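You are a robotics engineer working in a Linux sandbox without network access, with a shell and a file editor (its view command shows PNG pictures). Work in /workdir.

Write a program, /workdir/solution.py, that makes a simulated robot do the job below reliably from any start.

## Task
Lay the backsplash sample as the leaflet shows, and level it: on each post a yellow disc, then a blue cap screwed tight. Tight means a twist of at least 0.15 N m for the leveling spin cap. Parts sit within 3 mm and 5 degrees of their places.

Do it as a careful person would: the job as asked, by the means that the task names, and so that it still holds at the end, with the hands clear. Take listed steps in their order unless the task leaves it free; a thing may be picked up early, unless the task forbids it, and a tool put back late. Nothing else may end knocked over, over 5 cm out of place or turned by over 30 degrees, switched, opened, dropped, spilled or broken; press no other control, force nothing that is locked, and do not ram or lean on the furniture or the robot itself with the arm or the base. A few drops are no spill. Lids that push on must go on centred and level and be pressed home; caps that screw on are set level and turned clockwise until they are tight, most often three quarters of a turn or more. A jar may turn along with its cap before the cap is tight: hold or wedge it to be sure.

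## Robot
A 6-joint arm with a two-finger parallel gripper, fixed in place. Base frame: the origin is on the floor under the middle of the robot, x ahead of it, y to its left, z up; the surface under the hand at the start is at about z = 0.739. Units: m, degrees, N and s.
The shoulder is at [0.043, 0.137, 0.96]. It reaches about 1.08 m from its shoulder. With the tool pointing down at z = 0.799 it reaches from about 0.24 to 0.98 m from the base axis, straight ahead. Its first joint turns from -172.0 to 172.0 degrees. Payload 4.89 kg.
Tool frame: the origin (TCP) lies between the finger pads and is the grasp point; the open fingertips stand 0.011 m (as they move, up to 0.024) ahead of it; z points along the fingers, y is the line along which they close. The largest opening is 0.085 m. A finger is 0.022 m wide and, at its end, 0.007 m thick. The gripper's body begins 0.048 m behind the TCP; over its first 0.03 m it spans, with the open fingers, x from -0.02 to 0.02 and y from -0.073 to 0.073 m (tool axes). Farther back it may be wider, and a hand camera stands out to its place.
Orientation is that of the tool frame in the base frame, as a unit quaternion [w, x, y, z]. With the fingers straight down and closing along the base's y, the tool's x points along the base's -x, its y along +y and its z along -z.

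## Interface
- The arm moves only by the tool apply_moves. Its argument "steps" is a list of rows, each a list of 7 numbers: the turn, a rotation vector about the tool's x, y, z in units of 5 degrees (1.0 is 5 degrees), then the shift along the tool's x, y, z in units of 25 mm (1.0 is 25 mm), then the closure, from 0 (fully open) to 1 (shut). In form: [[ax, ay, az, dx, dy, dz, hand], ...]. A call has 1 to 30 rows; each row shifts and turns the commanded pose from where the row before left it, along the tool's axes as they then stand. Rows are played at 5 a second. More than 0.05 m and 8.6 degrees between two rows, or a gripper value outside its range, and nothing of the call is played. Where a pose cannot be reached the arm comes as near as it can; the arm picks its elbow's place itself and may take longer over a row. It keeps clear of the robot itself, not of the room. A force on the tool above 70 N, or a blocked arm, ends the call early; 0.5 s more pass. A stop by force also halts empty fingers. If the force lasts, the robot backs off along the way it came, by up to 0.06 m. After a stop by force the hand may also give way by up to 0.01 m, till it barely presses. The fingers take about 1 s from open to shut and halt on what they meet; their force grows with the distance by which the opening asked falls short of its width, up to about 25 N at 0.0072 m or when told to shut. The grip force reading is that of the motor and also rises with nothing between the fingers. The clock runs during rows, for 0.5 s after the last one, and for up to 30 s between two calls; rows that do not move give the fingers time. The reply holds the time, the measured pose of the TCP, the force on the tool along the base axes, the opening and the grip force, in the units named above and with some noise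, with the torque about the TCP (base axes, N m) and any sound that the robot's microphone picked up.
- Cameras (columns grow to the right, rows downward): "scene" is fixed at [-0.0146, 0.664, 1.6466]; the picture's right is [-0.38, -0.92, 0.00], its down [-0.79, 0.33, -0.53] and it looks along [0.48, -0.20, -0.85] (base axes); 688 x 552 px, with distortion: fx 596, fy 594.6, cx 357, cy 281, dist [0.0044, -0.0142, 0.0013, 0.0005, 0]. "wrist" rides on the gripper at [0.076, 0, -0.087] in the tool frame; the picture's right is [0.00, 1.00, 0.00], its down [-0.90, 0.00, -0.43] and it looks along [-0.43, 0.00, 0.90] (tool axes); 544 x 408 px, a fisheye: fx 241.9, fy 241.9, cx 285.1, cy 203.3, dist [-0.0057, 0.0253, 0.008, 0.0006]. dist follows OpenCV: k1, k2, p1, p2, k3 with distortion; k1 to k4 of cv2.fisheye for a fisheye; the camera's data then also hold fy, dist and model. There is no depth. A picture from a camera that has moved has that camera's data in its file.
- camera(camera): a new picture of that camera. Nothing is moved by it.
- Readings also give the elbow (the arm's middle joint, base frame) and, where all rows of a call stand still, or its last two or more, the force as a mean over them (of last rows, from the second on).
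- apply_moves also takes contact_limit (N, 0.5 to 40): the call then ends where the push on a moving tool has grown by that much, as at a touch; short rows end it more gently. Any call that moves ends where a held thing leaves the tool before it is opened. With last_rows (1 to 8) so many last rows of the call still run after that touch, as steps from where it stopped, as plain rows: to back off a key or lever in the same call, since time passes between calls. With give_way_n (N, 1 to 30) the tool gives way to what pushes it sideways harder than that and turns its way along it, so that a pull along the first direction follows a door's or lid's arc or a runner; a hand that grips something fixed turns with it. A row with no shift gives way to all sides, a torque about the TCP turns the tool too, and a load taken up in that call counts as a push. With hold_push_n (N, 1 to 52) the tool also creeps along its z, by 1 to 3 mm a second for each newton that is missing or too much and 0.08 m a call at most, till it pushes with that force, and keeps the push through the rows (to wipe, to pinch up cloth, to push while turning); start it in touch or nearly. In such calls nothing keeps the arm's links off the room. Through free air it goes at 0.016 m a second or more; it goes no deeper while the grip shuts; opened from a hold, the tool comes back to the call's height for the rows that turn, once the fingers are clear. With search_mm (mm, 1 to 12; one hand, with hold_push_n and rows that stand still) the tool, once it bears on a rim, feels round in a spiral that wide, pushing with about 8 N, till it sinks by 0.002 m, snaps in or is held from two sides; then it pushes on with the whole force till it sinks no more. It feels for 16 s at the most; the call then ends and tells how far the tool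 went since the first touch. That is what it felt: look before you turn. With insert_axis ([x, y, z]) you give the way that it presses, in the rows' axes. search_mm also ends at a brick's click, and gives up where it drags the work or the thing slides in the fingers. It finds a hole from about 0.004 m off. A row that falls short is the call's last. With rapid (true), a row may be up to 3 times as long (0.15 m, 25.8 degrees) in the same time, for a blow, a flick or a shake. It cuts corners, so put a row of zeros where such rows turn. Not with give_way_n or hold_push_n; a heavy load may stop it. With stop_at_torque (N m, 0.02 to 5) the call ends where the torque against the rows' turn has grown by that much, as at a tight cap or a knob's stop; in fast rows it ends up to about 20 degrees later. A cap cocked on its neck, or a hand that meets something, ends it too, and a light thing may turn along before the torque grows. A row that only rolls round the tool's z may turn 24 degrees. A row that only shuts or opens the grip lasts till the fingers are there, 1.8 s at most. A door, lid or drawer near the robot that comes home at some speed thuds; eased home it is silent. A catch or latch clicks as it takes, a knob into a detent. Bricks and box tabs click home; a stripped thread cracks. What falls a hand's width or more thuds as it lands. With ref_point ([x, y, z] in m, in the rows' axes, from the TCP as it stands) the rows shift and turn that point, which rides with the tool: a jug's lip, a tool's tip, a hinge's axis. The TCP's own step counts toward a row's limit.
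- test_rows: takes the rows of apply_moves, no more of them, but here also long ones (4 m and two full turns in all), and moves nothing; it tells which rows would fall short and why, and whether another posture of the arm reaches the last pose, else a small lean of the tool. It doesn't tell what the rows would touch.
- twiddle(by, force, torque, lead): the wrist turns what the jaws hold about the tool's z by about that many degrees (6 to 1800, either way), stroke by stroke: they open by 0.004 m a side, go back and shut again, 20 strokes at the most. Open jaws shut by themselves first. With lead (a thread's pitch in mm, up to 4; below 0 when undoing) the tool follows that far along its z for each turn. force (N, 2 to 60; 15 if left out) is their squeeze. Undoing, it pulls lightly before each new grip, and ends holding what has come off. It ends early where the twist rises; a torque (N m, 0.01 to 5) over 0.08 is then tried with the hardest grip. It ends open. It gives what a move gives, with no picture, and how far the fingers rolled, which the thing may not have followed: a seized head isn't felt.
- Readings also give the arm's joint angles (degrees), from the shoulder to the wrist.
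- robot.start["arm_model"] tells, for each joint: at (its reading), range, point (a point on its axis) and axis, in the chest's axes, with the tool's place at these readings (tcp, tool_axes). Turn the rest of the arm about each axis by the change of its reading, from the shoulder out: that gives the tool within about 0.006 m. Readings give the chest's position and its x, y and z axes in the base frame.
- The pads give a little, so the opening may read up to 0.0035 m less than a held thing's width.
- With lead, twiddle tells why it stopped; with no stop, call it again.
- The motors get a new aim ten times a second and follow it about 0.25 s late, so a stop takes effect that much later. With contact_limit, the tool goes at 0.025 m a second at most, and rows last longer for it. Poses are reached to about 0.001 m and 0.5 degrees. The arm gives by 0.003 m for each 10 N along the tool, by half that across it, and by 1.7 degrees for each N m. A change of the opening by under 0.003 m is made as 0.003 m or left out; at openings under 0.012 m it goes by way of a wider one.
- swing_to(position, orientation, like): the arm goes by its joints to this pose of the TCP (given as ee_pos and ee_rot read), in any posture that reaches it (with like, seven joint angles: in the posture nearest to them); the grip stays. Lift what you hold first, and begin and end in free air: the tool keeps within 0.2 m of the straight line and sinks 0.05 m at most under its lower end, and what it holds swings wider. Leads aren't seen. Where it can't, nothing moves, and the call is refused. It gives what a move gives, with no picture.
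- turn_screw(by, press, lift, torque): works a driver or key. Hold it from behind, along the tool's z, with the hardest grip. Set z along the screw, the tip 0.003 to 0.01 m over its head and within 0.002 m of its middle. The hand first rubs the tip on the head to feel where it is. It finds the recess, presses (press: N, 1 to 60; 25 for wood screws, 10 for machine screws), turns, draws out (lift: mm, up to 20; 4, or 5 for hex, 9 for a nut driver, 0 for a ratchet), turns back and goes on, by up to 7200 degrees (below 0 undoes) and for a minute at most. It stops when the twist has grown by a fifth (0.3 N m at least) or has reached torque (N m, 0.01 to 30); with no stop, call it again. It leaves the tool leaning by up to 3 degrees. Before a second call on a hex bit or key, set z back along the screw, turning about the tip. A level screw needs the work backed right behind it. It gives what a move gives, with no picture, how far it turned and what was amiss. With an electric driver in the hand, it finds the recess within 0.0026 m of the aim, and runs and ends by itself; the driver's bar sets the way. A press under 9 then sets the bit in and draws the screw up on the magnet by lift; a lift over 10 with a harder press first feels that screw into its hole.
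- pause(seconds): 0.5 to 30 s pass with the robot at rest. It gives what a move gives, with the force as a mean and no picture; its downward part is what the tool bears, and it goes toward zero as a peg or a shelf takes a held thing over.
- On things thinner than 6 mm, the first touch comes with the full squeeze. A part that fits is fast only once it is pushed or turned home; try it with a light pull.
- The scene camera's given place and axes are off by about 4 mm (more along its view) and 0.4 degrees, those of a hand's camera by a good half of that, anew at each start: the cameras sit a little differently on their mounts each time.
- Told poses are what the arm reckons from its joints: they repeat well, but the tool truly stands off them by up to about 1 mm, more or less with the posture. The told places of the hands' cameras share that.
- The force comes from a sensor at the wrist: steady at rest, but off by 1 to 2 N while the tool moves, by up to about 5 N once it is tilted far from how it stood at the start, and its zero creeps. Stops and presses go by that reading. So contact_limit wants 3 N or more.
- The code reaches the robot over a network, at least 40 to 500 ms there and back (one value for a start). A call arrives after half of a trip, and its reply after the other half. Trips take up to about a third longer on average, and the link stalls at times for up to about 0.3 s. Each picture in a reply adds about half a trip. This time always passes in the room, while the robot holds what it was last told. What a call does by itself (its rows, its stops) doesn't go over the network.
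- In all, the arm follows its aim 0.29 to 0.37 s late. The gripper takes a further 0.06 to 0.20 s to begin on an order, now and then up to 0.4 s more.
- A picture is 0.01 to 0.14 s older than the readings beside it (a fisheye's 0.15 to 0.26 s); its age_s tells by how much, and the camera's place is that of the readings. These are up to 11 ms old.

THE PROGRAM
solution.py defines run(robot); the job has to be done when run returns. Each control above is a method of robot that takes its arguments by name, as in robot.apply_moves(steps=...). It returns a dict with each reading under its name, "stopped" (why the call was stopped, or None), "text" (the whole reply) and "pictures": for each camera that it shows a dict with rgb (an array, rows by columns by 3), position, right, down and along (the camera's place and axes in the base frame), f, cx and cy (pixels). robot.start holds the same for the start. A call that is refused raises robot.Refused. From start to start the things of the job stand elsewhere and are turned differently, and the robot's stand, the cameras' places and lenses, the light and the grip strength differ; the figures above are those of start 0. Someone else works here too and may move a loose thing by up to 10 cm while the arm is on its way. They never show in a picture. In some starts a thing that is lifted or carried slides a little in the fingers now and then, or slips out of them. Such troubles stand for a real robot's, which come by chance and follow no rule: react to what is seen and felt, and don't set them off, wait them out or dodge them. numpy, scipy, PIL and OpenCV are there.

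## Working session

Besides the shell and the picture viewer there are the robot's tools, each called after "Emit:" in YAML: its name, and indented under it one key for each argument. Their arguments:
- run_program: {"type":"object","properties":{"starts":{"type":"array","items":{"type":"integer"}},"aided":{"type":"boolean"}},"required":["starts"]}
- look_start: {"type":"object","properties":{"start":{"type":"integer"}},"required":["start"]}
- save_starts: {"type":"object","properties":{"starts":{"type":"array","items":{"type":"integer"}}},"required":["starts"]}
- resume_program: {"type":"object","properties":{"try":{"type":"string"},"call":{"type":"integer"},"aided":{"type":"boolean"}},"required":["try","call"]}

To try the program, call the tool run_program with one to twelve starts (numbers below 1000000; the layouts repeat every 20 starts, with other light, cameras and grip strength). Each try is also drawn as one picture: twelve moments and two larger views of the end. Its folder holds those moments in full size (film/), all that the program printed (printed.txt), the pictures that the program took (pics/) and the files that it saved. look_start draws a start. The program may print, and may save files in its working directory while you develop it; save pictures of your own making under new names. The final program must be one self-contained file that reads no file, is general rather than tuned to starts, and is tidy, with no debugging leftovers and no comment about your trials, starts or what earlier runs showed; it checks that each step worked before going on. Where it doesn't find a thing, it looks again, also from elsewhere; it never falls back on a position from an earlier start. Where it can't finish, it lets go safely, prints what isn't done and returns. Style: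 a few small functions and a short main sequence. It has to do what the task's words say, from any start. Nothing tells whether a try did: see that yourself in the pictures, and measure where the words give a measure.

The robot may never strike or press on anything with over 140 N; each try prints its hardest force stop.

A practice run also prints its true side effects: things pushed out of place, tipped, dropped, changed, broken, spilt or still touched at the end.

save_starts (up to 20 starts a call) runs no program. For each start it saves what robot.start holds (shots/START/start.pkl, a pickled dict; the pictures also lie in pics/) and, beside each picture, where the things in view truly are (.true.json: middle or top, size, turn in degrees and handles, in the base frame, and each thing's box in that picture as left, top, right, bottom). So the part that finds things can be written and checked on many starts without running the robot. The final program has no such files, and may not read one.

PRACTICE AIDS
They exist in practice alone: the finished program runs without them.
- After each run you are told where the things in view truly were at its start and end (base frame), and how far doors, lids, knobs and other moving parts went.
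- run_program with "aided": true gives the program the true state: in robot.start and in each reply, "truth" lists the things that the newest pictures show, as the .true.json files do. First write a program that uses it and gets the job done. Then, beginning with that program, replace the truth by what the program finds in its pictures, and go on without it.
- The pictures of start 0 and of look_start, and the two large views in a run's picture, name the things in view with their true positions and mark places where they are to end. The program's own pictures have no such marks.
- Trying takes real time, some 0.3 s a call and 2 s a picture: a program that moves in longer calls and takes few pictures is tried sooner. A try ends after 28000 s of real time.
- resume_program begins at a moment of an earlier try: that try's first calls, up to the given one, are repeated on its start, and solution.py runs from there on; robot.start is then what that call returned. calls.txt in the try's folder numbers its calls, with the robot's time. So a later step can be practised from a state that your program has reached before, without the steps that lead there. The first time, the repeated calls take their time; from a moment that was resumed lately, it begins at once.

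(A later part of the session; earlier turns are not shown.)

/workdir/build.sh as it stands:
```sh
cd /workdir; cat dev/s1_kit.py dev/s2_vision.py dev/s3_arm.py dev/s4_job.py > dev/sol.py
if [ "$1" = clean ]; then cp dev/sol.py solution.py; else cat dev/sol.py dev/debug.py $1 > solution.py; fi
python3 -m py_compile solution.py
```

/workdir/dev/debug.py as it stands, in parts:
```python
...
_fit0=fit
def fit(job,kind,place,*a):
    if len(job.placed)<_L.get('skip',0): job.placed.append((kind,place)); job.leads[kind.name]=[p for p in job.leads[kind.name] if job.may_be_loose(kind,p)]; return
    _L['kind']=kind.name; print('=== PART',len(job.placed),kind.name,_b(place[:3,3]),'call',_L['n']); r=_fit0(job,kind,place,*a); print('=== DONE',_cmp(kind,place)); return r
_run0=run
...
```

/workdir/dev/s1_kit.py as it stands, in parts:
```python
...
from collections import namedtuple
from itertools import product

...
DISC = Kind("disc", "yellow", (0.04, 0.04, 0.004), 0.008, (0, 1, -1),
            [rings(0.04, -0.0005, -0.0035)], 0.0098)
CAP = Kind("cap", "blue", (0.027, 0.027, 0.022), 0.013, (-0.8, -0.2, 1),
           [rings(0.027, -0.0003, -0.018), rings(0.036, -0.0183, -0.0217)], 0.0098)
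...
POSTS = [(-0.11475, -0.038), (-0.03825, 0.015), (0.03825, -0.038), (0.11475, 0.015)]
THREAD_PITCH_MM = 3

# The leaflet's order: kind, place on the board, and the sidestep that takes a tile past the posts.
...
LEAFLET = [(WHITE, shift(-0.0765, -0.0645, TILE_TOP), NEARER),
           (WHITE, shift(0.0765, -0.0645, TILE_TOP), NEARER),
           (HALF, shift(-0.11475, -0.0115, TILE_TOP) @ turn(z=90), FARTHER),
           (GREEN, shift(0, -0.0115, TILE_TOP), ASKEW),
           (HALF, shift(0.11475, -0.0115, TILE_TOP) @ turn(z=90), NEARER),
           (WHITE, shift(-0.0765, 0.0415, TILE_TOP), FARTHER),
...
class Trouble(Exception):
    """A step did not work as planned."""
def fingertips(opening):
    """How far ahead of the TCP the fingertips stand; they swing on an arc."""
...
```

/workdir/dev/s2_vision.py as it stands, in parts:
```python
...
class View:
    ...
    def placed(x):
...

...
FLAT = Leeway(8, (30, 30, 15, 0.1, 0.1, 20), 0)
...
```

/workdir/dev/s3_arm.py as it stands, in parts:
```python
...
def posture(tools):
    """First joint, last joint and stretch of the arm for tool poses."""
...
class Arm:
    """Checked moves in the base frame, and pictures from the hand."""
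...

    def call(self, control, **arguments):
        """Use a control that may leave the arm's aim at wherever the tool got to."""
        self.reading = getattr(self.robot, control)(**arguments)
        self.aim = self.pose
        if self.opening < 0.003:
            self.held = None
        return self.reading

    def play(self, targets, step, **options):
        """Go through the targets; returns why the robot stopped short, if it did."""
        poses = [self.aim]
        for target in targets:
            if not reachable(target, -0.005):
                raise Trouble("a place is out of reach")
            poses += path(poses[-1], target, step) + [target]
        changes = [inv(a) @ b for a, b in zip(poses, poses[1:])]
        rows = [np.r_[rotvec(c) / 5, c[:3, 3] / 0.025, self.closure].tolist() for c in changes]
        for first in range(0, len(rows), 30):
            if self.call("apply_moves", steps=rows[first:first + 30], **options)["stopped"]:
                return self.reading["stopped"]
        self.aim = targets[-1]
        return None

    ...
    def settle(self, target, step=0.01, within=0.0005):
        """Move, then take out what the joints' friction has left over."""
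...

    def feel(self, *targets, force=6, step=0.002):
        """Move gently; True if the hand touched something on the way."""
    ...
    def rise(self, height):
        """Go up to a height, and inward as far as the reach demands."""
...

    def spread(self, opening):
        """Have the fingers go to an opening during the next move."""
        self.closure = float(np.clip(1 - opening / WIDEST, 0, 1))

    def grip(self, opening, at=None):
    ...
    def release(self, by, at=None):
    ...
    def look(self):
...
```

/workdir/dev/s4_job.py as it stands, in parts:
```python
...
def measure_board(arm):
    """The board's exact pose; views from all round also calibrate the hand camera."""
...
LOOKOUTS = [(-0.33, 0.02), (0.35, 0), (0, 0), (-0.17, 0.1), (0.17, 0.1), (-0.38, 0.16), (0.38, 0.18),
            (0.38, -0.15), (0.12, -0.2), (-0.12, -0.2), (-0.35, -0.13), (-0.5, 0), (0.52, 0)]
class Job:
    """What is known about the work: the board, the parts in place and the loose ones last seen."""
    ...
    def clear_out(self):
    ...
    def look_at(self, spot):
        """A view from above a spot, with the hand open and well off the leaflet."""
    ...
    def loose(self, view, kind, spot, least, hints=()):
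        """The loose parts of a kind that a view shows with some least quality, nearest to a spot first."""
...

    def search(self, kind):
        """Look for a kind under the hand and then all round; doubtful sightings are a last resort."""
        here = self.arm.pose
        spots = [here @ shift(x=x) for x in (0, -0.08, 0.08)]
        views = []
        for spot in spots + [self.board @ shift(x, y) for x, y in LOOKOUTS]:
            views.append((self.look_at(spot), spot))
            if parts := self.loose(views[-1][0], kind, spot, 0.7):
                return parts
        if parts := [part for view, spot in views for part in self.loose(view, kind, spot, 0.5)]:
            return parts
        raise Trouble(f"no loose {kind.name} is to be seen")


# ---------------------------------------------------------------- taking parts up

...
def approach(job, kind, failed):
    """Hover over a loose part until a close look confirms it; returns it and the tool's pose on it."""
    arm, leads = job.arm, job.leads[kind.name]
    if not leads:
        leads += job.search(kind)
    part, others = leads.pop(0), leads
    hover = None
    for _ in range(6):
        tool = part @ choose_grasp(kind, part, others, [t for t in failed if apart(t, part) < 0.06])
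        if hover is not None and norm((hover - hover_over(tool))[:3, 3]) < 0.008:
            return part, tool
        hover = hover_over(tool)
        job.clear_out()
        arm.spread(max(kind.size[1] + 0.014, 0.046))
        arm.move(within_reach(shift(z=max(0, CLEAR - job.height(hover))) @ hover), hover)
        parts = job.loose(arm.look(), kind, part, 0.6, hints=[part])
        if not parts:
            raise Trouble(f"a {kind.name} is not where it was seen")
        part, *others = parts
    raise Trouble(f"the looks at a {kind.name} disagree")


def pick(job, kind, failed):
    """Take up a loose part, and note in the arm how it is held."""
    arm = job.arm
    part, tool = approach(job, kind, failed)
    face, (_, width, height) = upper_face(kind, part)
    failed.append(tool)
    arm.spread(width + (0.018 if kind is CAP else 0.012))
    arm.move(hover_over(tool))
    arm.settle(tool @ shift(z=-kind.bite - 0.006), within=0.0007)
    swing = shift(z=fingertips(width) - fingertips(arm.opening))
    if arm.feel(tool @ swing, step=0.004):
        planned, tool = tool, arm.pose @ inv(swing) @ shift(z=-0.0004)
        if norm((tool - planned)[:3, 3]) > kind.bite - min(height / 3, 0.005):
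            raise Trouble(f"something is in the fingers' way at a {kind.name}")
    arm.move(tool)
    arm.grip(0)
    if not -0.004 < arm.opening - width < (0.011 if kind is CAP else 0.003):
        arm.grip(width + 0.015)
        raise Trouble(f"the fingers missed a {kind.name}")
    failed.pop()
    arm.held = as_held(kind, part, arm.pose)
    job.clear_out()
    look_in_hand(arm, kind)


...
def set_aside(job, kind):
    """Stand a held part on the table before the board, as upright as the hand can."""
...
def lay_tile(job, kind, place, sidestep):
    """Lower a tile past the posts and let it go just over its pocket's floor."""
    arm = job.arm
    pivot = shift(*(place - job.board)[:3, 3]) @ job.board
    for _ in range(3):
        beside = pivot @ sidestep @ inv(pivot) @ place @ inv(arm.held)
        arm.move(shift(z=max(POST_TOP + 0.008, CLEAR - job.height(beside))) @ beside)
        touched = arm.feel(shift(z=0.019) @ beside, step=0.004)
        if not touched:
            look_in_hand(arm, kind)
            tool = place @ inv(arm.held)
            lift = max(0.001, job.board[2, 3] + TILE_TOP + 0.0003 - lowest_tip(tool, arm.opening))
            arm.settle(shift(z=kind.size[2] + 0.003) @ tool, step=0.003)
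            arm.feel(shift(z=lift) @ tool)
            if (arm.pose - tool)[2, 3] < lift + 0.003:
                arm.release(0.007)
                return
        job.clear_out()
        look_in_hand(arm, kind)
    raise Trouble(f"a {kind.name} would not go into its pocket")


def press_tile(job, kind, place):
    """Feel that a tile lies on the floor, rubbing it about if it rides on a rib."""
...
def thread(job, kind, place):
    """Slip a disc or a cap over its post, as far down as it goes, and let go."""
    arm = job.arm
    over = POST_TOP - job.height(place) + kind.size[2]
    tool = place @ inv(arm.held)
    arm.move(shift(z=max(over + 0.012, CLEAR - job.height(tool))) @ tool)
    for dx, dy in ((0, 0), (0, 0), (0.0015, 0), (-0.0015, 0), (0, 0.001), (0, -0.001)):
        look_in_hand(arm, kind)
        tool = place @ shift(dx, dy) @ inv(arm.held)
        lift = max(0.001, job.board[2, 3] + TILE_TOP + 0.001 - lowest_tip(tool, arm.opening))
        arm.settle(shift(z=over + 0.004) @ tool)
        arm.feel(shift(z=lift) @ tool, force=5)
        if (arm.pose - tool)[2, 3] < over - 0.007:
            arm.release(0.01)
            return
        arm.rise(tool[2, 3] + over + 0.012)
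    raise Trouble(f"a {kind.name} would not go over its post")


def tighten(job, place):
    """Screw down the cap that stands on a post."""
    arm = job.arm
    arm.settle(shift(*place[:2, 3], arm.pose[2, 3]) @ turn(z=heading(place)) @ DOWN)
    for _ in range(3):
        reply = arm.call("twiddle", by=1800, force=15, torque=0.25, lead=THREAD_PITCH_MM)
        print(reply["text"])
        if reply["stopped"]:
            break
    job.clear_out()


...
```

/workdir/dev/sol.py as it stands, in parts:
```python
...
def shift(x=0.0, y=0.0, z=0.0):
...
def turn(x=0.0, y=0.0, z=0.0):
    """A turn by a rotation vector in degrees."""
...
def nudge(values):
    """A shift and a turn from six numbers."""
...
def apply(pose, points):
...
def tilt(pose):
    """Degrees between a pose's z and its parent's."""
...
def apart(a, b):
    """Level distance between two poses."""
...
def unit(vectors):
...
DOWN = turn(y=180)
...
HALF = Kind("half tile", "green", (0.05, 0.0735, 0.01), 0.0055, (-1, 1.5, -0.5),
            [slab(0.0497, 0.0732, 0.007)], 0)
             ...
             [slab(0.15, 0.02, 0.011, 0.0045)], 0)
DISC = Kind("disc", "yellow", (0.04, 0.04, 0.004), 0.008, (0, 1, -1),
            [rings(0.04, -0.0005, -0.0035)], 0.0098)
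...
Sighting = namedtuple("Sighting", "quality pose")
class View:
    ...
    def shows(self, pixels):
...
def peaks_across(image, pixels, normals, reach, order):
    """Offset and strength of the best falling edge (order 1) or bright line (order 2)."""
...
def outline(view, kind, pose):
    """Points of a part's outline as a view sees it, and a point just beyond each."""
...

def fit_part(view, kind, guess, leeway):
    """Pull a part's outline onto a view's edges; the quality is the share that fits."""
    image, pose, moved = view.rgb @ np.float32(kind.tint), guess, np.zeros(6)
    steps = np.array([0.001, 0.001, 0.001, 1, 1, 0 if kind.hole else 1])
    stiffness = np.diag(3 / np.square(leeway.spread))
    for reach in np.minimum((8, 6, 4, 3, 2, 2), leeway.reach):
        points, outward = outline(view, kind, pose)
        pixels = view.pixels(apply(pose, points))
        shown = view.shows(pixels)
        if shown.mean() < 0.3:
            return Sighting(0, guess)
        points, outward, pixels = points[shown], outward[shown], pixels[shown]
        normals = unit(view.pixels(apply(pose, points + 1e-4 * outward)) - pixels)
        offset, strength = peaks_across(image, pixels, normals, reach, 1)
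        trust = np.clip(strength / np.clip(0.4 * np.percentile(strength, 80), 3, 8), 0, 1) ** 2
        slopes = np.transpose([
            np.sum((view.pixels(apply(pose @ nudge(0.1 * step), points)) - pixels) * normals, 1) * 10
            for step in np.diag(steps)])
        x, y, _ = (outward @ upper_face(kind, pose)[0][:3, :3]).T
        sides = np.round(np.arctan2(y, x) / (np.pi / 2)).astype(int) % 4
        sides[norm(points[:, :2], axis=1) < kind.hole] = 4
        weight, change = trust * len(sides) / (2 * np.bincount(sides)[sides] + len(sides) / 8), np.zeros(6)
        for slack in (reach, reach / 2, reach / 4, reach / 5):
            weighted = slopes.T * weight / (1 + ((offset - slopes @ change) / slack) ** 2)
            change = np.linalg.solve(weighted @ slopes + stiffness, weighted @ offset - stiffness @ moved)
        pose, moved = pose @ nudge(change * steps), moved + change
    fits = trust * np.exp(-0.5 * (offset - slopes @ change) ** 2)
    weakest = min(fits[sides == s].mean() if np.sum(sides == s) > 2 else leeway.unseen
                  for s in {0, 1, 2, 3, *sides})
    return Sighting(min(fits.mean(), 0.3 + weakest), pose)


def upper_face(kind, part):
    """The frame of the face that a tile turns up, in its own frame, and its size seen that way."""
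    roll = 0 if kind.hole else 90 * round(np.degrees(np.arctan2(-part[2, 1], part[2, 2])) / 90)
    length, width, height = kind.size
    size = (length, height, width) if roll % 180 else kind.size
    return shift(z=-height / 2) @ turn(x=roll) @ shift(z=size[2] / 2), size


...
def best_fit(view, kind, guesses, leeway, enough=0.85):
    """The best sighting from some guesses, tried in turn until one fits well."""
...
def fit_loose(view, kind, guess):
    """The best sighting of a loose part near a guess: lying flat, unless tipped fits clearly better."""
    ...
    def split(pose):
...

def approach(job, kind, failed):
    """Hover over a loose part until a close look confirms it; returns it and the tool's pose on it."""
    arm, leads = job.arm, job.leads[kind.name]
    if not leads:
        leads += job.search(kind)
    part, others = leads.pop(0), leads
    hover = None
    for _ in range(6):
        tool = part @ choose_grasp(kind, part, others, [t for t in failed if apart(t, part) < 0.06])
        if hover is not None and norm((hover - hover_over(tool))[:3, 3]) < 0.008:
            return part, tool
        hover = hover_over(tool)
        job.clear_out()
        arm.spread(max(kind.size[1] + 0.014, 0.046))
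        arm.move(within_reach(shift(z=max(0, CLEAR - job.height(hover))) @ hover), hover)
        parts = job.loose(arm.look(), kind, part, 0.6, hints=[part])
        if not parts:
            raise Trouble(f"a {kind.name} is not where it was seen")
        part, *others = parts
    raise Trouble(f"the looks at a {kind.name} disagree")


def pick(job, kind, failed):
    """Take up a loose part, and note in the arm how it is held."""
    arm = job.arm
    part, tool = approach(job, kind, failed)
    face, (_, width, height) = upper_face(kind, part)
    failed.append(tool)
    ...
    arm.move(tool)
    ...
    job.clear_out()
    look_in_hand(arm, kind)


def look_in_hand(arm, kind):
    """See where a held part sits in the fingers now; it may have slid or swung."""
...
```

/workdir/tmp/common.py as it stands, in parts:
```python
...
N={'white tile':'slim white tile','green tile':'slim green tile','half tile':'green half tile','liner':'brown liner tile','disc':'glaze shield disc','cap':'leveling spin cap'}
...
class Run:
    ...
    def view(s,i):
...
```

View /workdir/tmp/a.png

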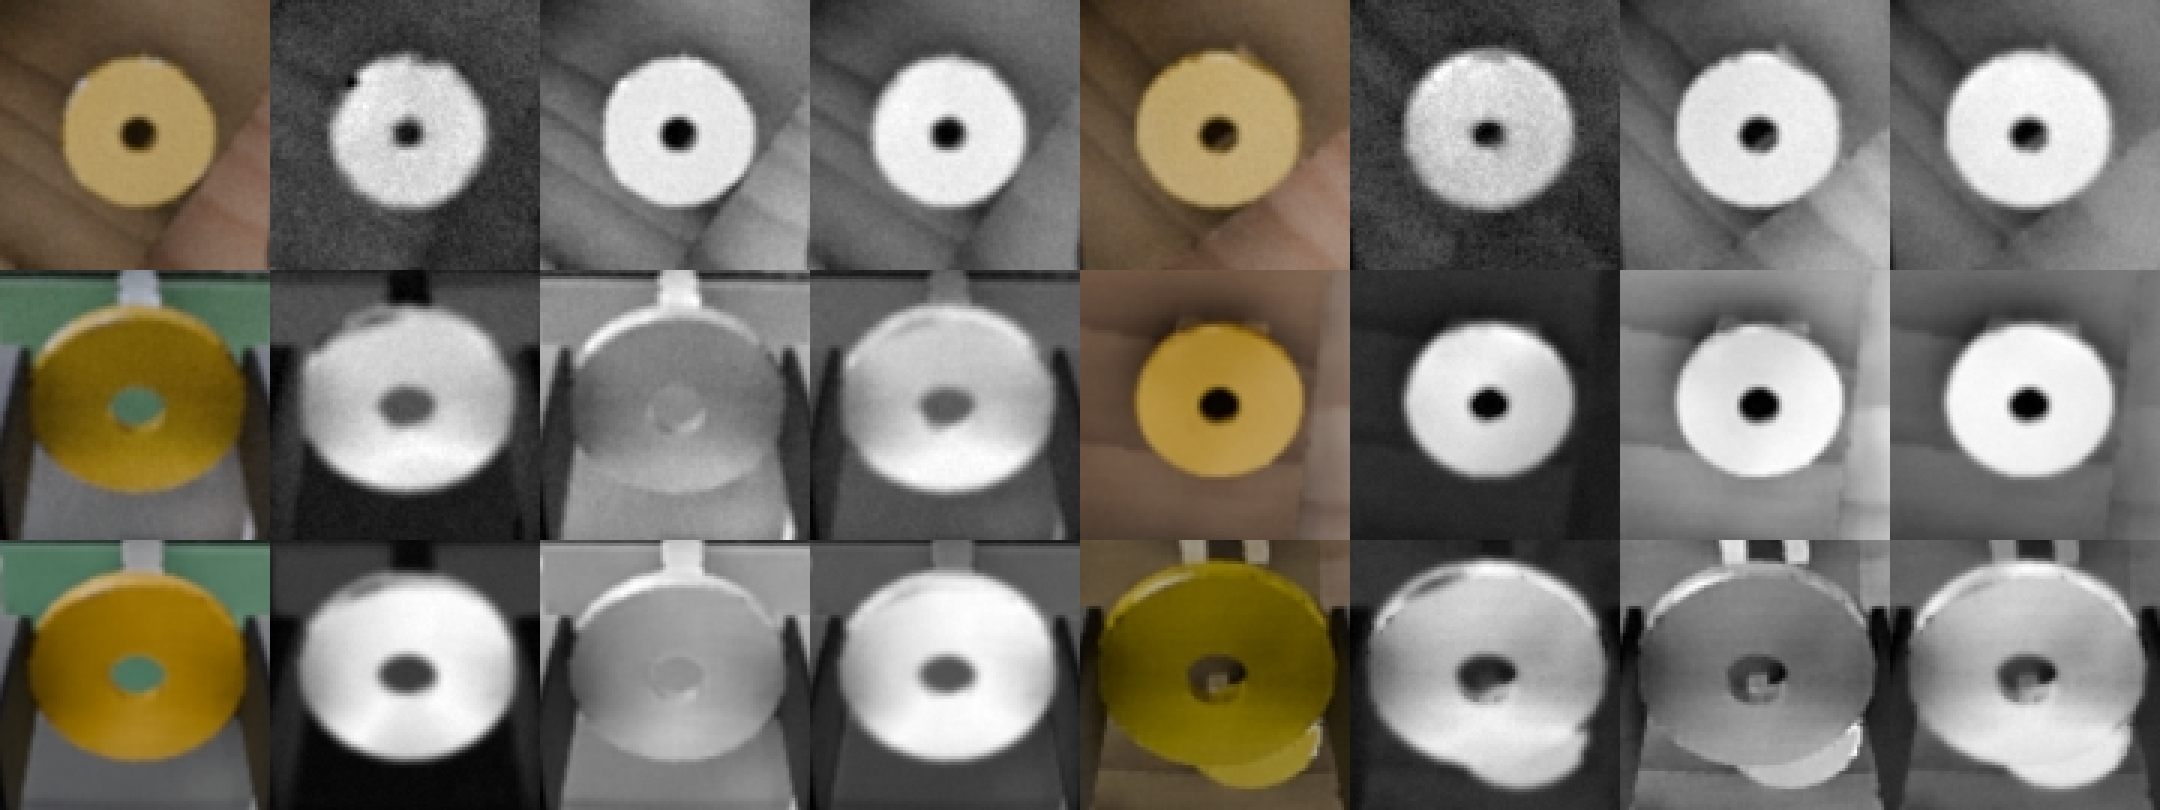

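```bash
cd /workdir && cat > tmp/ev3.py <<'E'
from common import *
import sol
from collections import defaultdict
from multiprocessing import Pool
def truth_pose(kind,T): return shift(*T['centre'])@turn(z=T['yaw']+(90 if kind is HALF else 0))@shift(z=kind.size[2]/2)
def one(n):
    r=Run(n); out=[]
    for i,m in enumerate(r.meta):
        if not m['truth']: continue
        w=m['where'].split('/')[-1]; v=None; seen=[]
        for name,guess,q,pose in m['fits']:
            kind={k.name:k for k in sol.KINDS}[name]
            T=[t for t in m['truth'] if t['name']==N[name] and norm(t['centre']-guess[:3,3])<.025]
            if not T: continue
            T=min(T,key=lambda t:norm(t['centre']-guess[:3,3]))
            if T['tilt']>3 or T['centre'] in seen: continue
            seen.append(T['centre']); P=truth_pose(kind,T); d=apart(P,m['tool'])
            ph='hand' if w=='look_in_hand' else 'hover' if w=='approach' and d<.03 else 'far' if w=='look_at' else None
            if not ph: continue
            v=v or r.view(i)
            if ph=='hand':
                class A: pass
                a=A(); a.look=lambda:v; a.opening=m['opening']; a.pose=m['tool']; a.held=inv(a.pose)@guess
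                q=sol.best_fit(v,kind,[guess],sol.STILL).quality
                try: sol.look_in_hand(a,kind)
                except Trouble: q=0
                pose=a.pose@a.held
            else: q,pose=sol.fit_loose(v,kind,guess)
            e=(inv(m['tool']@DOWN)[:3,:3]@(apply(pose,np.array([0,0,-kind.size[2]/2]))-T['centre']))*1000
            out.append((name,ph,n,i,np.r_[q,e,tilt(pose)]))
    return out
def report(runs,verbose=False):
    with Pool(4) as p: R=[x for o in p.map(one,runs) for x in o]
    S=defaultdict(list)
    for name,ph,n,i,x in R:
        S[name,ph].append(x)
        if verbose and ph!='far' and (x[0]<.7 or abs(x[3])>3.5 or norm(x[1:3])>2 or x[4]>5): print('  ',name,ph,'%s:%d'%(n,i),x)
    for k in sorted(S): a=np.array(S[k]); print('%-11s %-6s %3d'%(*k,len(a)),'mean',a.mean(0),'sd',a.std(0),'minq %.2f'%a[:,0].min(),'max',np.abs(a[:,1:]).max(0))
if __name__=='__main__': report([a for a in sys.argv[1:] if a!='-v'],'-v' in sys.argv)
E
nproc; sh build.sh; time python3 tmp/ev3.py 8 10 12.4 12.9 -v
```

```text
2
   disc hand 10:12 [ 0.54  0.22 -0.63 -0.62  0.64]
   disc hand 10:16 [ 0.62  0.66  0.16 -0.55  0.18]
   half tile hand 12.4:15 [ 0.69  0.34 -0.87 -0.7   0.31]
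   disc hover 12.4:18 [ 0.77 -1.65 -0.13  4.6   3.51]
   disc hover 12.4:19 [ 0.6  -3.54 -0.19  8.45  5.31]
   disc hover 12.4:21 [ 0.58 -1.1  -0.65  3.45  0.  ]
   disc hand 12.4:24 [ 0.43  0.5  -1.07 -0.88  0.43]
   half tile hand 12.9:15 [ 0.7   0.16  0.2  -0.52  0.24]
   disc hand 12.9:19 [ 0.61 -0.45  0.41  0.6   0.2 ]
cap         far     14 mean [ 0.73 -1.72  2.15 -5.89 21.42] sd [ 0.27  6.63  8.19 13.06 36.19] minq 0.28 max [ 19.17  30.27  51.02 105.3 ]
cap         hand    11 mean [ 0.91  0.45  0.02 -0.28  0.16] sd [0.05 0.29 0.4  0.3  0.09] minq 0.80 max [0.98 0.69 0.67 0.33]
cap         hover    5 mean [ 0.95  0.32 -0.06 -0.13  0.  ] sd [0.02 0.25 0.48 0.23 0.  ] minq 0.92 max [0.77 0.76 0.4  0.  ]
disc        far     16 mean [ 0.8  -3.09 -1.12  9.    5.33] sd [0.14 2.96 1.81 4.99 7.24] minq 0.43 max [ 9.96  4.6  21.32 21.43]
disc        hand    12 mean [ 0.75  0.26 -0.14 -0.43  0.24] sd [0.16 0.83 0.47 0.9  0.15] minq 0.43 max [1.84 1.07 1.78 0.64]
disc        hover    9 mean [ 0.85 -1.08 -0.3   2.82  0.98] sd [0.15 0.95 0.3  2.33 1.88] minq 0.58 max [3.54 0.77 8.45 5.31]
green tile  far      2 mean [ 0.95 -0.49 -0.89  1.24  0.  ] sd [0.04 0.39 0.32 0.84 0.  ] minq 0.90 max [0.88 1.21 2.08 0.  ]
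green tile  hand     2 mean [0.88 0.07 0.27 0.22 0.16] sd [0.03 0.18 0.2  0.28 0.02] minq 0.86 max [0.25 0.47 0.5  0.18]
green tile  hover    1 mean [ 0.97  0.67  0.14 -0.52  0.01] sd [0. 0. 0. 0. 0.] minq 0.97 max [0.67 0.14 0.52 0.01]
half tile   far      6 mean [ 0.97  0.24  1.61 -2.67  0.01] sd [0.01 1.47 2.01 1.26 0.  ] minq 0.94 max [2.2  4.46 5.1  0.01]
half tile   hand     7 mean [ 0.81  0.35 -0.11 -0.44  0.25] sd [0.1  0.27 0.51 0.26 0.17] minq 0.69 max [0.72 0.87 0.85 0.54]
half tile   hover    4 mean [ 0.96  0.56 -0.32 -0.02  0.01] sd [0.02 0.22 0.46 0.31 0.  ] minq 0.92 max [0.78 0.73 0.49 0.01]
liner       far      7 mean [ 0.78  3.71 -0.78 -4.78  7.3 ] sd [0.21 7.19 3.44 4.15 7.06] minq 0.30 max [20.87  6.97 14.19 16.04]
liner       hand     5 mean [0.92 0.1  0.04 0.51 0.22] sd [0.04 0.42 0.35 0.19 0.15] minq 0.83 max [0.78 0.45 0.78 0.42]
liner       hover    3 mean [ 0.98 -0.42 -0.08  0.47  0.  ] sd [0.01 0.28 0.37 0.08 0.  ] minq 0.96 max [0.79 0.6  0.54 0.  ]
white tile  far     10 mean [0.87 0.47 0.06 0.52 0.  ] sd [0.23 1.08 0.86 1.53 0.  ] minq 0.30 max [2.97 2.49 3.51 0.01]
white tile  hand    12 mean [0.94 0.01 0.05 0.57 0.21] sd [0.06 0.38 0.28 0.49 0.11] minq 0.85 max [1.1  0.49 1.42 0.38]
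white tile  hover    6 mean [ 0.99 -0.1  -0.02  0.94  0.  ] sd [0.   0.3  0.28 0.31 0.  ] minq 0.98 max [0.6  0.42 1.35 0.01]
real	0m4.789s
user	0m8.218s
sys	0m0.205s
```

```bash
cd /workdir && python3 - <<'E'
s=open('dev/s2_vision.py').read()
old=s[s.index('def fit_part('):s.index('def upper_face')]
new='''def fit_part(view, kind, guess, leeway):
    """Pull a part's outline onto a view's edges; the quality is the share that fits.

    The unknowns are six of the pose and the pixels by which its colour bleeds outward.
    """
    image, pose, moved = view.rgb @ np.float32(kind.tint), guess, np.zeros(7)
    steps = np.array([0.001, 0.001, 0.001, 1, 1, 0 if kind.hole else 1])
    stiffness = np.diag(3 / np.square([*leeway.spread, BLEED]))
    for reach in np.minimum((8, 6, 4, 3, 2, 2), leeway.reach):
        points, outward = outline(view, kind, pose)
        pixels = view.pixels(apply(pose, points))
        shown = view.shows(pixels)
        if shown.mean() < 0.3:
            return Sighting(0, guess)
        points, outward, pixels = points[shown], outward[shown], pixels[shown]
        normals = unit(view.pixels(apply(pose, points + 1e-4 * outward)) - pixels)
        offset, strength = peaks_across(image, pixels + moved[6] * normals, normals, reach, 1)
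        trust = np.clip(strength / np.clip(0.4 * np.percentile(strength, 80), 3, 8), 0, 1) ** 2
        slopes = np.transpose([
            np.sum((view.pixels(apply(pose @ nudge(0.1 * step), points)) - pixels) * normals, 1) * 10
            for step in np.diag(steps)] + [np.ones(len(points))])
        x, y, _ = (outward @ upper_face(kind, pose)[0][:3, :3]).T
        sides = np.round(np.arctan2(y, x) / (np.pi / 2)).astype(int) % 4
        sides[norm(points[:, :2], axis=1) < kind.hole] = 4
        weight, change = trust * len(sides) / (2 * np.bincount(sides)[sides] + len(sides) / 8), np.zeros(7)
        for slack in (reach, reach / 2, reach / 4, reach / 5):
            weighted = slopes.T * weight / (1 + ((offset - slopes @ change) / slack) ** 2)
            change = np.linalg.solve(weighted @ slopes + stiffness, weighted @ offset - stiffness @ moved)
        pose, moved = pose @ nudge(change[:6] * steps), moved + change
    fits = trust * np.exp(-0.5 * (offset - slopes @ change) ** 2)
    weakest = min(fits[sides == s].mean() if np.sum(sides == s) > 2 else leeway.unseen
                  for s in {0, 1, 2, 3, *sides})
    return Sighting(min(fits.mean(), 0.3 + weakest), pose)


'''
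s=s.replace(old,'BLEED = 0.5\n'+new)
open('dev/s2_vision.py','w').write(s)
E
sh build.sh; python3 tmp/ev3.py 8 10 12.4 12.9 -v; for t in "(0.3, 0.9, -0.9)" "(0.5, 0.8, -0.8)" "(0.5, 0.6, -1)"; do echo $t; sed -i "s/0.008, (0, 1, -1)/0.008, $t/" dev/sol.py; python3 tmp/ev3.py 8 10 12.4 12.9 | grep ^disc; sh build.sh; done
```

```text
   disc hand 10:12 [ 0.6   0.41 -0.64 -0.92  0.78]
   disc hand 10:16 [ 0.63  0.76  0.15 -0.72  0.18]
   disc hand 10:17 [ 0.58  1.05 -0.35 -0.24  2.18]
   disc hand 10:25 [ 0.56  0.66  0.   -0.94  2.48]
   half tile hand 12.4:15 [ 0.69  0.35 -0.87 -0.71  0.31]
   disc hover 12.4:19 [ 0.9  -1.54 -0.13  4.09  2.99]
   disc hand 12.9:19 [ 0.62 -0.5   0.38  0.71  0.2 ]
cap         far     14 mean [  0.76   0.55   2.44 -10.35  20.92] sd [ 0.29  7.46  7.56 11.38 35.14] minq 0.30 max [ 17.82  27.9   47.93 104.29]
cap         hand    11 mean [ 0.91  0.39  0.03 -0.21  0.17] sd [0.05 0.32 0.4  0.31 0.09] minq 0.83 max [0.97 0.69 0.58 0.33]
cap         hover    5 mean [ 0.96  0.79 -0.05 -1.14  0.  ] sd [0.01 0.54 0.46 0.71 0.  ] minq 0.96 max [1.67 0.75 2.04 0.01]
disc        far     16 mean [ 0.92 -0.35 -0.18  0.69  0.54] sd [0.06 1.83 0.99 3.98 2.07] minq 0.80 max [ 6.33  3.22 13.88  8.55]
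disc        hand    12 mean [ 0.76  0.09 -0.14 -0.17  0.59] sd [0.15 0.89 0.49 1.1  0.8 ] minq 0.56 max [1.82 1.09 1.84 2.48]
disc        hover    9 mean [ 0.92 -0.37 -0.29  1.15  0.33] sd [0.05 0.49 0.31 1.24 0.94] minq 0.80 max [1.54 0.73 4.09 2.99]
green tile  far      2 mean [ 0.95 -0.49 -0.86  1.6   0.  ] sd [0.04 0.39 0.33 1.05 0.  ] minq 0.91 max [0.88 1.19 2.64 0.  ]
green tile  hand     2 mean [0.88 0.05 0.27 0.28 0.16] sd [0.03 0.14 0.2  0.4  0.02] minq 0.86 max [0.2  0.47 0.69 0.18]
green tile  hover    1 mean [ 0.97  0.73  0.14 -0.7   0.  ] sd [0. 0. 0. 0. 0.] minq 0.97 max [0.73 0.14 0.7  0.  ]
half tile   far      6 mean [ 0.97 -0.35  1.01 -2.24  0.01] sd [0.02 1.3  2.51 2.18 0.  ] minq 0.94 max [2.47 5.24 6.1  0.01]
half tile   hand     7 mean [ 0.82  0.43 -0.1  -0.55  0.29] sd [0.1  0.37 0.52 0.29 0.15] minq 0.69 max [1.03 0.87 1.17 0.61]
half tile   hover    4 mean [ 0.97  0.2  -0.32  0.74  0.01] sd [0.02 0.34 0.46 0.42 0.  ] minq 0.94 max [0.56 0.73 1.29 0.01]
liner       far      7 mean [ 0.82  6.06  0.81 -3.21  2.35] sd [ 0.21 13.51  3.71  8.58  3.72] minq 0.30 max [39.07  9.12 23.3   8.65]
liner       hand     5 mean [0.92 0.12 0.04 0.44 0.22] sd [0.04 0.42 0.34 0.2  0.15] minq 0.83 max [0.8  0.45 0.7  0.43]
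liner       hover    3 mean [ 0.98 -0.42 -0.08  0.46  0.  ] sd [0.01 0.28 0.37 0.08 0.  ] minq 0.96 max [0.78 0.6  0.52 0.  ]
white tile  far     10 mean [ 0.85  0.5  -0.04  0.31  0.  ] sd [0.28 1.   0.4  1.95 0.  ] minq 0.30 max [2.9  0.75 3.83 0.  ]
white tile  hand    12 mean [0.95 0.03 0.07 0.53 0.22] sd [0.04 0.39 0.27 0.45 0.11] minq 0.86 max [1.12 0.51 1.31 0.38]
white tile  hover    6 mean [ 0.99 -0.02 -0.02  0.67  0.  ] sd [0.   0.31 0.28 0.32 0.  ] minq 0.99 max [0.49 0.41 0.94 0.  ]
(0.3, 0.9, -0.9)
disc        far     16 mean [ 0.97  0.56  0.22 -1.77  0.  ] sd [0.01 1.26 0.81 1.18 0.  ] minq 0.94 max [2.94 1.68 3.35 0.  ]
disc        hand    12 mean [ 0.72  0.34 -0.12 -0.64  1.44] sd [0.22 1.2  0.48 1.59 2.7 ] minq 0.30 max [2.37 1.06 3.38 7.67]
disc        hover    9 mean [ 0.95 -0.04 -0.25  0.47  0.  ] sd [0.02 0.25 0.31 0.28 0.  ] minq 0.92 max [0.46 0.67 1.07 0.  ]
(0.5, 0.8, -0.8)
disc        far     16 mean [ 0.98  0.74  0.23 -2.03  0.  ] sd [0.01 1.43 0.83 1.31 0.  ] minq 0.95 max [3.37 1.64 4.19 0.  ]
disc        hand    12 mean [ 0.7   0.36 -0.12 -0.73  1.63] sd [0.21 1.25 0.47 1.73 3.12] minq 0.32 max [2.59 1.06 3.77 8.91]
disc        hover    9 mean [ 0.95 -0.02 -0.25  0.45  0.  ] sd [0.01 0.28 0.3  0.25 0.  ] minq 0.93 max [0.5  0.68 0.92 0.  ]
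(0.5, 0.6, -1)
disc        far     16 mean [ 0.96  0.19  0.15 -0.99  0.  ] sd [0.02 0.9  0.7  1.4  0.  ] minq 0.91 max [2.05 1.42 3.79 0.  ]
disc        hand    12 mean [ 0.78  0.19 -0.13 -0.36  0.61] sd [0.14 0.85 0.47 1.02 0.83] minq 0.59 max [1.84 1.03 1.87 2.66]
disc        hover    9 mean [ 0.95 -0.16 -0.26  0.68  0.  ] sd [0.03 0.25 0.31 0.52 0.  ] minq 0.89 max [0.53 0.69 1.59 0.  ]
```

```bash
cd /workdir && for s in 4 9; do echo start $s; grep -A200 "fit/thread/feel" runs/012_start$s/printed.txt | grep "roll\|CAP" | sed -n 7,36p | cut -c1-170; done; grep -n "twist\|twiddle" runs/010_start0/printed.txt | cut -c1-420 | head -20; ls runs/010_start0
```

```text
start 4
  #144 297s fit/tighten/roll [-114.9  -38.1   47.7] F [-2.6, -1.0, 3.5] Tz 0.0 op 0.0264 35.1  
CAP [-115.4  -37.9   25.6] -138.0 0 j6 162.5 {}
CAP [-115.4  -37.9   25.6] -138.0 0 j6 -167.2 {}
  #151 315s fit/tighten/roll [-114.9  -37.8   47.2] F [0.7, -0.4, 0.5] Tz 0.01 op 0.0264 35.3  
  #152 317s fit/tighten/roll [-115.   -37.8   47.2] F [0.4, -0.5, 0.2] Tz 0.01 op 0.0264 35.3  
CAP [-115.4  -37.9   25.6] -163.0 0 j6 -143.0 {}
  #154 319s fit/tighten/roll [-115.1  -37.8   47.1] F [0.1, -0.2, 2.9] Tz 0.02 op 0.0264 34.6  
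  #155 321s fit/tighten/roll [-115.   -37.9   47. ] F [0.2, -0.5, 2.4] Tz 0.02 op 0.0264 34.8  
CAP [-115.4  -37.9   25.6] 173.0 0 j6 -119.0 {}
  #157 323s fit/tighten/roll [-115.   -37.9   46.9] F [0.5, -0.4, 2.6] Tz 0.01 op 0.0264 35.4  
  #158 325s fit/tighten/roll [-115.   -37.9   46.8] F [-0.4, -0.1, 2.8] Tz 0.01 op 0.0264 35.3  
CAP [-115.4  -37.9   25.6] 149.0 0 j6 -95.1 {}
  #160 327s fit/tighten/roll [-115.   -37.9   46.7] F [0.0, -0.3, 2.8] Tz 0.02 op 0.0264 34.4  
  #161 329s fit/tighten/roll [-115.1  -38.1   46.5] F [-0.5, -0.1, 2.9] Tz 0.03 op 0.0264 34.3  
CAP [-115.4  -37.9   24.6] 125.0 0 j6 -71.1 {}
  #163 331s fit/tighten/roll [-115.1  -38.1   46.4] F [0.2, -0.5, 2.7] Tz 0.02 op 0.0264 34.6  
  #164 333s fit/tighten/roll [-115.   -38.2   46.2] F [0.8, -1.2, 2.5] Tz 0.03 op 0.0264 34.9  
CAP [-115.4  -37.9   24.6] 101.0 0 j6 -47.3 {}
  #166 335s fit/tighten/roll [-115.1  -38.1   46.2] F [-0.2, 0.2, 3.1] Tz 0.57 op 0.0264 35.2  
  #167 337s fit/tighten/roll [-114.6  -38.4   45.9] F [-2.4, -0.8, 3.5] Tz 0.27 op 0.0269 34.7  
CAP [-115.4  -37.9   24.6] 91.0 0 j6 -23.5 {}
  #169 339s fit/tighten/roll [-114.8  -38.    45.5] F [-1.7, 0.6, 2.2] Tz 0.23 op 0.0264 34.7  
  #170 341s fit/tighten/roll [-115.2  -37.3   45.5] F [-0.7, 3.2, -0.1] Tz 0.29 op 0.0269 34.7  
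CAP [-115.4  -37.9   24.6] 91.0 0 j6 0.3 {}
  #172 343s fit/tighten/roll [-115.1  -37.8   45.4] F [-1.7, 1.4, 0.1] Tz 0.16 op 0.0269 34.9  
  #173 345s fit/tighten/roll [-114.8  -37.2   45.3] F [-0.9, 2.6, -0.2] Tz 0.49 op 0.0264 35.0  
CAP [-115.4  -37.9   24.6] 90.0 0 j6 24.2 {}
  #175 347s fit/tighten/roll [-114.6  -37.3   45.3] F [0.9, -0.3, -0.1] Tz 0.19 op 0.0269 35.2  
  #176 349s fit/tighten/roll [-114.5  -37.3   45.3] F [-1.1, -1.3, 1.3] Tz 0.1 op 0.0264 34.8  
CAP [-115.4  -37.9   24.6] 90.0 0 j6 48.6 {}
start 9
  #130 234s fit/tighten/roll [-114.7  -38.2   47.7] F [-1.3, 0.2, 2.8] Tz 0.0 op 0.0258 29.9  
CAP [-114.4  -38.4   25.7] 136.0 0 j6 162.6 {}
CAP [-114.4  -38.4   25.7] 136.0 0 j6 -167.1 {}
  #137 250s fit/tighten/roll [-114.6  -37.9   47.4] F [-1.0, -0.8, -0.1] Tz -0.01 op 0.0258 29.4  
  #138 251s fit/tighten/roll [-114.5  -38.    47.3] F [-1.2, -1.4, 2.9] Tz 0.01 op 0.0258 29.3  
CAP [-114.4  -38.4   25.7] 112.0 0 j6 -143.1 {}
  #140 253s fit/tighten/roll [-114.5  -38.    47.2] F [-1.7, -0.9, 3.0] Tz 0.01 op 0.0258 29.3  
  #141 254s fit/tighten/roll [-114.4  -38.1   47.1] F [-0.7, -0.4, 2.9] Tz 0.01 op 0.0258 29.7  
CAP [-114.4  -38.4   25.7] 88.0 0 j6 -119.4 {}
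  #143 256s fit/tighten/roll [-114.3  -38.1   47. ] F [-1.8, -0.9, 2.6] Tz 0.01 op 0.0258 29.4  
  #144 257s fit/tighten/roll [-114.4  -38.1   47. ] F [-1.2, -0.5, 3.3] Tz 0.02 op 0.0258 30.0  
CAP [-114.4  -38.4   25.7] 64.0 0 j6 -95.4 {}
  #146 259s fit/tighten/roll [-114.4  -38.2   46.9] F [-1.0, -0.4, 2.8] Tz 0.02 op 0.0258 29.9  
  #147 260s fit/tighten/roll [-114.5  -38.3   46.8] F [-1.7, -0.9, 2.9] Tz 0.02 op 0.0258 30.4  
CAP [-114.4  -38.4   25.7] 40.0 0 j6 -71.1 {}
  #149 262s fit/tighten/roll [-114.5  -38.3   46.7] F [-1.3, -0.6, 2.6] Tz 0.02 op 0.0258 29.9  
  #150 263s fit/tighten/roll [-114.5  -38.4   46.6] F [-1.0, 0.1, 2.0] Tz 0.0 op 0.0258 29.2  
CAP [-114.4  -38.4   24.7] 17.0 0 j6 -47.5 {}
  #152 265s fit/tighten/roll [-114.5  -38.4   46.5] F [-2.0, -1.3, 3.9] Tz 0.23 op 0.0258 29.6  
  #153 266s fit/tighten/roll [-114.7  -38.5   46.1] F [-1.3, -0.9, 3.6] Tz 0.23 op 0.0269 29.7  
CAP [-114.4  -38.4   24.7] 3.0 0 j6 -23.7 {}
  #155 268s fit/tighten/roll [-114.7  -38.5   45.7] F [-1.1, -0.5, 1.4] Tz 0.1 op 0.0269 30.1  
  #156 269s fit/tighten/roll [-114.7  -39.2   45.6] F [-3.2, -1.7, 0.2] Tz 0.4 op 0.0265 29.6  
CAP [-114.4  -38.4   24.7] 2.0 0 j6 0.3 {}
  #158 271s fit/tighten/roll [-114.9  -38.2   45.6] F [-0.9, -1.6, 1.6] Tz 0.09 op 0.0269 30.4  
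  #159 272s fit/tighten/roll [-114.9  -38.2   45.6] F [-0.3, -0.1, 0.7] Tz 0.06 op 0.0265 29.7  
CAP [-114.4  -38.4   24.7] 2.0 0 j6 24.8 {}
  #161 274s fit/tighten/roll [-114.9  -38.2   45.5] F [-0.7, 0.8, 0.0] Tz 0.21 op 0.0269 29.9  
  #162 275s fit/tighten/roll [-114.9  -38.2   45.5] F [0.1, 0.7, 0.8] Tz 0.1 op 0.0269 29.8  
CAP [-115.2  -37.8   24.7] 2.0 0 j6 48.7 {}
248:  #138 886s fit/fit/tighten [-115.5  -38.8   48.1] F [0.5, -0.2, 1.3] Tz 0.02 op 0.0395 0.1 STOP the twist at the wrist rose to the torque asked for {'fingers rolled': 383.0, 'strokes': 5}
264:stopped: the twist at the wrist rose to the torque asked for
326:  #159 1066s fit/fit/tighten [-38.4  15.   45.9] F [-0.2, -0.4, 1.4] Tz 0.01 op 0.0403 0.1 STOP the twist at the wrist rose to the torque asked for {'fingers rolled': 20.0, 'strokes': 2}
342:stopped: the twist at the wrist rose to the torque asked for
389:  #181 1210s fit/fit/tighten [ 37.5 -38.1  47.9] F [-0.7, -1.2, 1.1] Tz 0.0 op 0.0403 0.1 STOP the twist at the wrist rose to the torque asked for {'fingers rolled': 396.0, 'strokes': 5}
405:stopped: the twist at the wrist rose to the torque asked for
479:  #223 1386s fit/fit/tighten [114.4  15.   47.5] F [-1.0, -0.6, 1.1] Tz 0.01 op 0.0395 0.2 STOP the twist at the wrist rose to the torque asked for {'fingers rolled': 361.0, 'strokes': 5}
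495:stopped: the twist at the wrist rose to the torque asked for
calls.txt
film
film.png
log.pkl
pics
printed.txt
solution.py
```

```bash
cd /workdir && python3 - <<'E'
s=open('dev/s1_kit.py').read()
s=s.replace("0.008, (0, 1, -1)","0.008, (0.5, 0.6, -1)")
s=s.replace("THREAD_PITCH_MM = 3\n","THREAD_PITCH = 0.003\nTIGHT = 0.23  # N m: the twist asked for, with a margin\n")
open('dev/s1_kit.py','w').write(s)
s=open('dev/s2_vision.py').read()
s=s.replace("BLEED = 0.5\n","").replace("[*leeway.spread, BLEED]","[*leeway.spread, 0.5]")
open('dev/s2_vision.py','w').write(s)

s=open('dev/s3_arm.py').read()
s=s.replace('''    def spread(self, opening):''','''    def screw(self, angles, **options):
        """Roll clockwise row by row and follow the thread down; True if it stopped short."""
        rows, descent = [], 0.0
        for angle in angles:
            descent += THREAD_PITCH * angle / 360
            now = descent if angle < 8 else 0.0  # a longer row may only roll
            rows.append([0, 0, angle / 5, 0, 0, now / 0.025, self.closure])
            descent -= now
        return bool(self.call(rows, **options))

    def spread(self, opening):''')
old=s[s.index('    def call('):s.index('    def play(')]
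s=s.replace(old,'''    def call(self, rows, **options):
        """Play rows; returns why the robot stopped short, if it did."""
        self.reading = self.robot.apply_moves(steps=rows, **options)
        self.aim = self.pose
        if self.opening < 0.003:
            self.held = None
        return self.reading["stopped"]

''')
s=s.replace('''            if self.call("apply_moves", steps=rows[first:first + 30], **options)["stopped"]:
                return self.reading["stopped"]
''','''            if stopped := self.call(rows[first:first + 30], **options):
                return stopped
''')
open('dev/s3_arm.py','w').write(s)

s=open('dev/s4_job.py').read()
old=s[s.index('    def search('):s.index('# ---------------------------------------------------------------- taking parts up')]
s=s.replace(old,'''    def search(self, kind, failed):
        """Look for a kind under the hand and then all round; doubtful sightings are a last resort."""
        def hopeful(parts):
            return [part for part in parts if sum(apart(part, tool) < 0.05 for tool in failed) < 4]

        spots = [self.arm.pose @ shift(x=x) for x in (0, -0.08, 0.08)]
        views = []
        for spot in spots + [self.board @ shift(x, y) for x, y in LOOKOUTS]:
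            views.append((self.look_at(spot), spot))
            if parts := hopeful(self.loose(views[-1][0], kind, spot, 0.7)):
                return parts
        if parts := [part for view, spot in views for part in self.loose(view, kind, spot, 0.5)]:
            return hopeful(parts) or parts
        raise Trouble(f"no loose {kind.name} is to be seen")


''')
s=s.replace("job.search(kind)","job.search(kind, failed)")
s=s.replace('''        if not parts:
            raise Trouble(f"a {kind.name} is not where it was seen")
        part, *others = parts
    raise Trouble(f"the looks at a {kind.name} disagree")
''','''        if not parts:
            break
        part, *others = parts
    failed.append(tool)
    raise Trouble(f"a {kind.name} is not where it was seen")
''')
s=s.replace('''def pick(job, kind, failed):''','''def pick(job, kind, part, tool):''').replace('''    part, tool = approach(job, kind, failed)
    face, (_, width, height) = upper_face(kind, part)
    failed.append(tool)
''','''    _, (_, width, height) = upper_face(kind, part)
''').replace("    failed.pop()\n","")
s=s.replace('''                arm.release(0.007)
                return
''','''                arm.release(0.007)
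                return place
''')
s=s.replace('''            arm.release(0.01)
            return
''','''            part = arm.pose @ arm.held
            arm.release(0.01)
            return part
''')
s=s.replace('"""Slip a disc or a cap over its post, as far down as it goes, and let go."""','"""Slip a disc or a cap over its post, as far down as it goes; returns where it was let go."""')
s=s[:s.index('def tighten(')]+'''def check_disc(job, place):
    """See that a disc lies round its post."""
    job.clear_out()
    quality, disc = best_fit(job.arm.look(), DISC, [place], FLAT)
    if quality < 0.25 or apart(disc, place) > 0.006:
        raise Trouble("a disc is not on its post")


def tighten(job, cap, place):
    """Screw a cap down its post in long strokes, and end in small steps that measure the twist."""
    arm = job.arm
    home = place @ DOWN @ shift(z=CAP.bite - fingertips(CAP.size[1]))
    proud, seated = (cap - place)[2, 3], False
    for _ in range(9):
        arm.settle(shift(z=proud) @ home @ turn(z=-166 - posture(home)[1]))
        arm.grip(0)
        if abs(arm.opening - CAP.size[1]) > 0.004:
            break
        if proud > 0.0034 and not seated:
            seated = arm.screw([23.9, 23.9, 7] * 6, stop_at_torque=0.12)
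        else:
            seated = any(arm.screw([5] * 30, stop_at_torque=0.1) for _ in range(2))
        tight = seated and any(not arm.screw([2, 0, 0]) and arm.reading["ft_torque"][2] >= TIGHT
                               for _ in range(12))
        proud = (arm.pose - home)[2, 3]
        if tight and proud > 0.002:
            break
        arm.release(0.011)
        if tight:
            return
    arm.grip(0.045)
    raise Trouble("a cap would not screw down")


# ---------------------------------------------------------------- the job

def bring(job, kind, place, sidestep, failed):
    """Take a loose part to its place, unless one has fallen there; returns where it lies."""
    part, tool = approach(job, kind, failed)
    if apart(part, place) < 0.005 and tilt(part) < 10:
        return part
    failed.append(tool)
    pick(job, kind, part, tool)
    failed.pop()
    if tilt(job.arm.held @ DOWN) > (20 if kind is DISC else 6):
        raise Trouble(f"a {kind.name} needs a straighter grip")
    return thread(job, kind, place) if kind.hole else lay_tile(job, kind, place, sidestep)


def fit(job, kind, place, sidestep):
    """Get one part into its place, starting over when something goes wrong."""
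    failed = []
    job.leads[kind.name].sort(key=lambda lead: apart(lead, place))
    for _ in range(12):
        try:
            part = bring(job, kind, place, sidestep, failed)
            if kind is CAP:
                tighten(job, part, place)
            elif kind is DISC:
                check_disc(job, place)
            else:
                press_tile(job, kind, place)
            job.placed.append((kind, place))
            return
        except Trouble as trouble:
            print(f"Trying again: {trouble}")
            job.leads[kind.name].clear()
            empty_hand(job, kind)
    raise Trouble(f"a {kind.name} could not be put in its place")


def empty_hand(job, kind):
    """Put down whatever is still in the fingers."""
    for _ in range(3):
        if job.arm.held is not None:
            with suppress(Trouble):
                set_aside(job, kind)
    if job.arm.held is not None:
        job.arm.feel(shift(z=-0.15) @ job.arm.pose)
        job.arm.release(0.01)


def run(robot):
    arm, job = Arm(robot), None
    try:
        job = Job(arm, measure_board(arm))
        for kind, place, sidestep in LEAFLET:
            fit(job, kind, job.board @ place, sidestep)
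        print("The sample is laid and its caps are tight.")
    except (Trouble, robot.Refused) as trouble:
        left = [kind.name for kind, _, _ in LEAFLET[len(job.placed) if job else 0:]]
        print(f"Stopped: {trouble}. Not in place: {', '.join(left)}.")
    with suppress(Trouble, robot.Refused):
        arm.release(0.01)
        arm.rise(arm.pose[2, 3] + 0.15)
'''
open('dev/s4_job.py','w').write(s)
s=open('dev/s1_kit.py').read()
s=s.replace("from itertools","from contextlib import suppress\nfrom itertools")
open('dev/s1_kit.py','w').write(s)
s=open('dev/debug.py').read()
s=s.replace("r=_fit0(job,kind,place,*a); print","r=_fit0(job,kind,place,*a); job.clear_out(); kind is DISC or job.arm.look(); print")
open('dev/debug.py','w').write(s)
E
sh build.sh; cat > tmp/t3.py <<'E'
from common import *
for n in sys.argv[1:]:
    r=Run(n)
    for i,m in enumerate(r.meta):
        if m['where'].split('/')[-1] in('fit','check_disc') and m['kind']=='disc':
            P=min([r.B@p for k,p,_ in LEAFLET if k is DISC],key=lambda p:apart(p,m['tool']))
            v=r.view(i); q,d=best_fit(v,DISC,[P],FLAT); print(n,i,'%.2f'%q,(d-P)[:3,3]*1000)
E
python3 tmp/t3.py 10 12.4 12.9
```

```text
10 14 0.98 [-1.61 -1.14  0.3 ]
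10 18 0.86 [-0.72 -0.91 -1.44]
10 22 0.77 [-1.14 -0.74  0.07]
10 26 0.96 [-0.58 -0.8  -1.21]
12.4 25 0.94 [-0.87  0.31  0.42]
12.9 21 0.98 [0.56 0.73 1.08]
```

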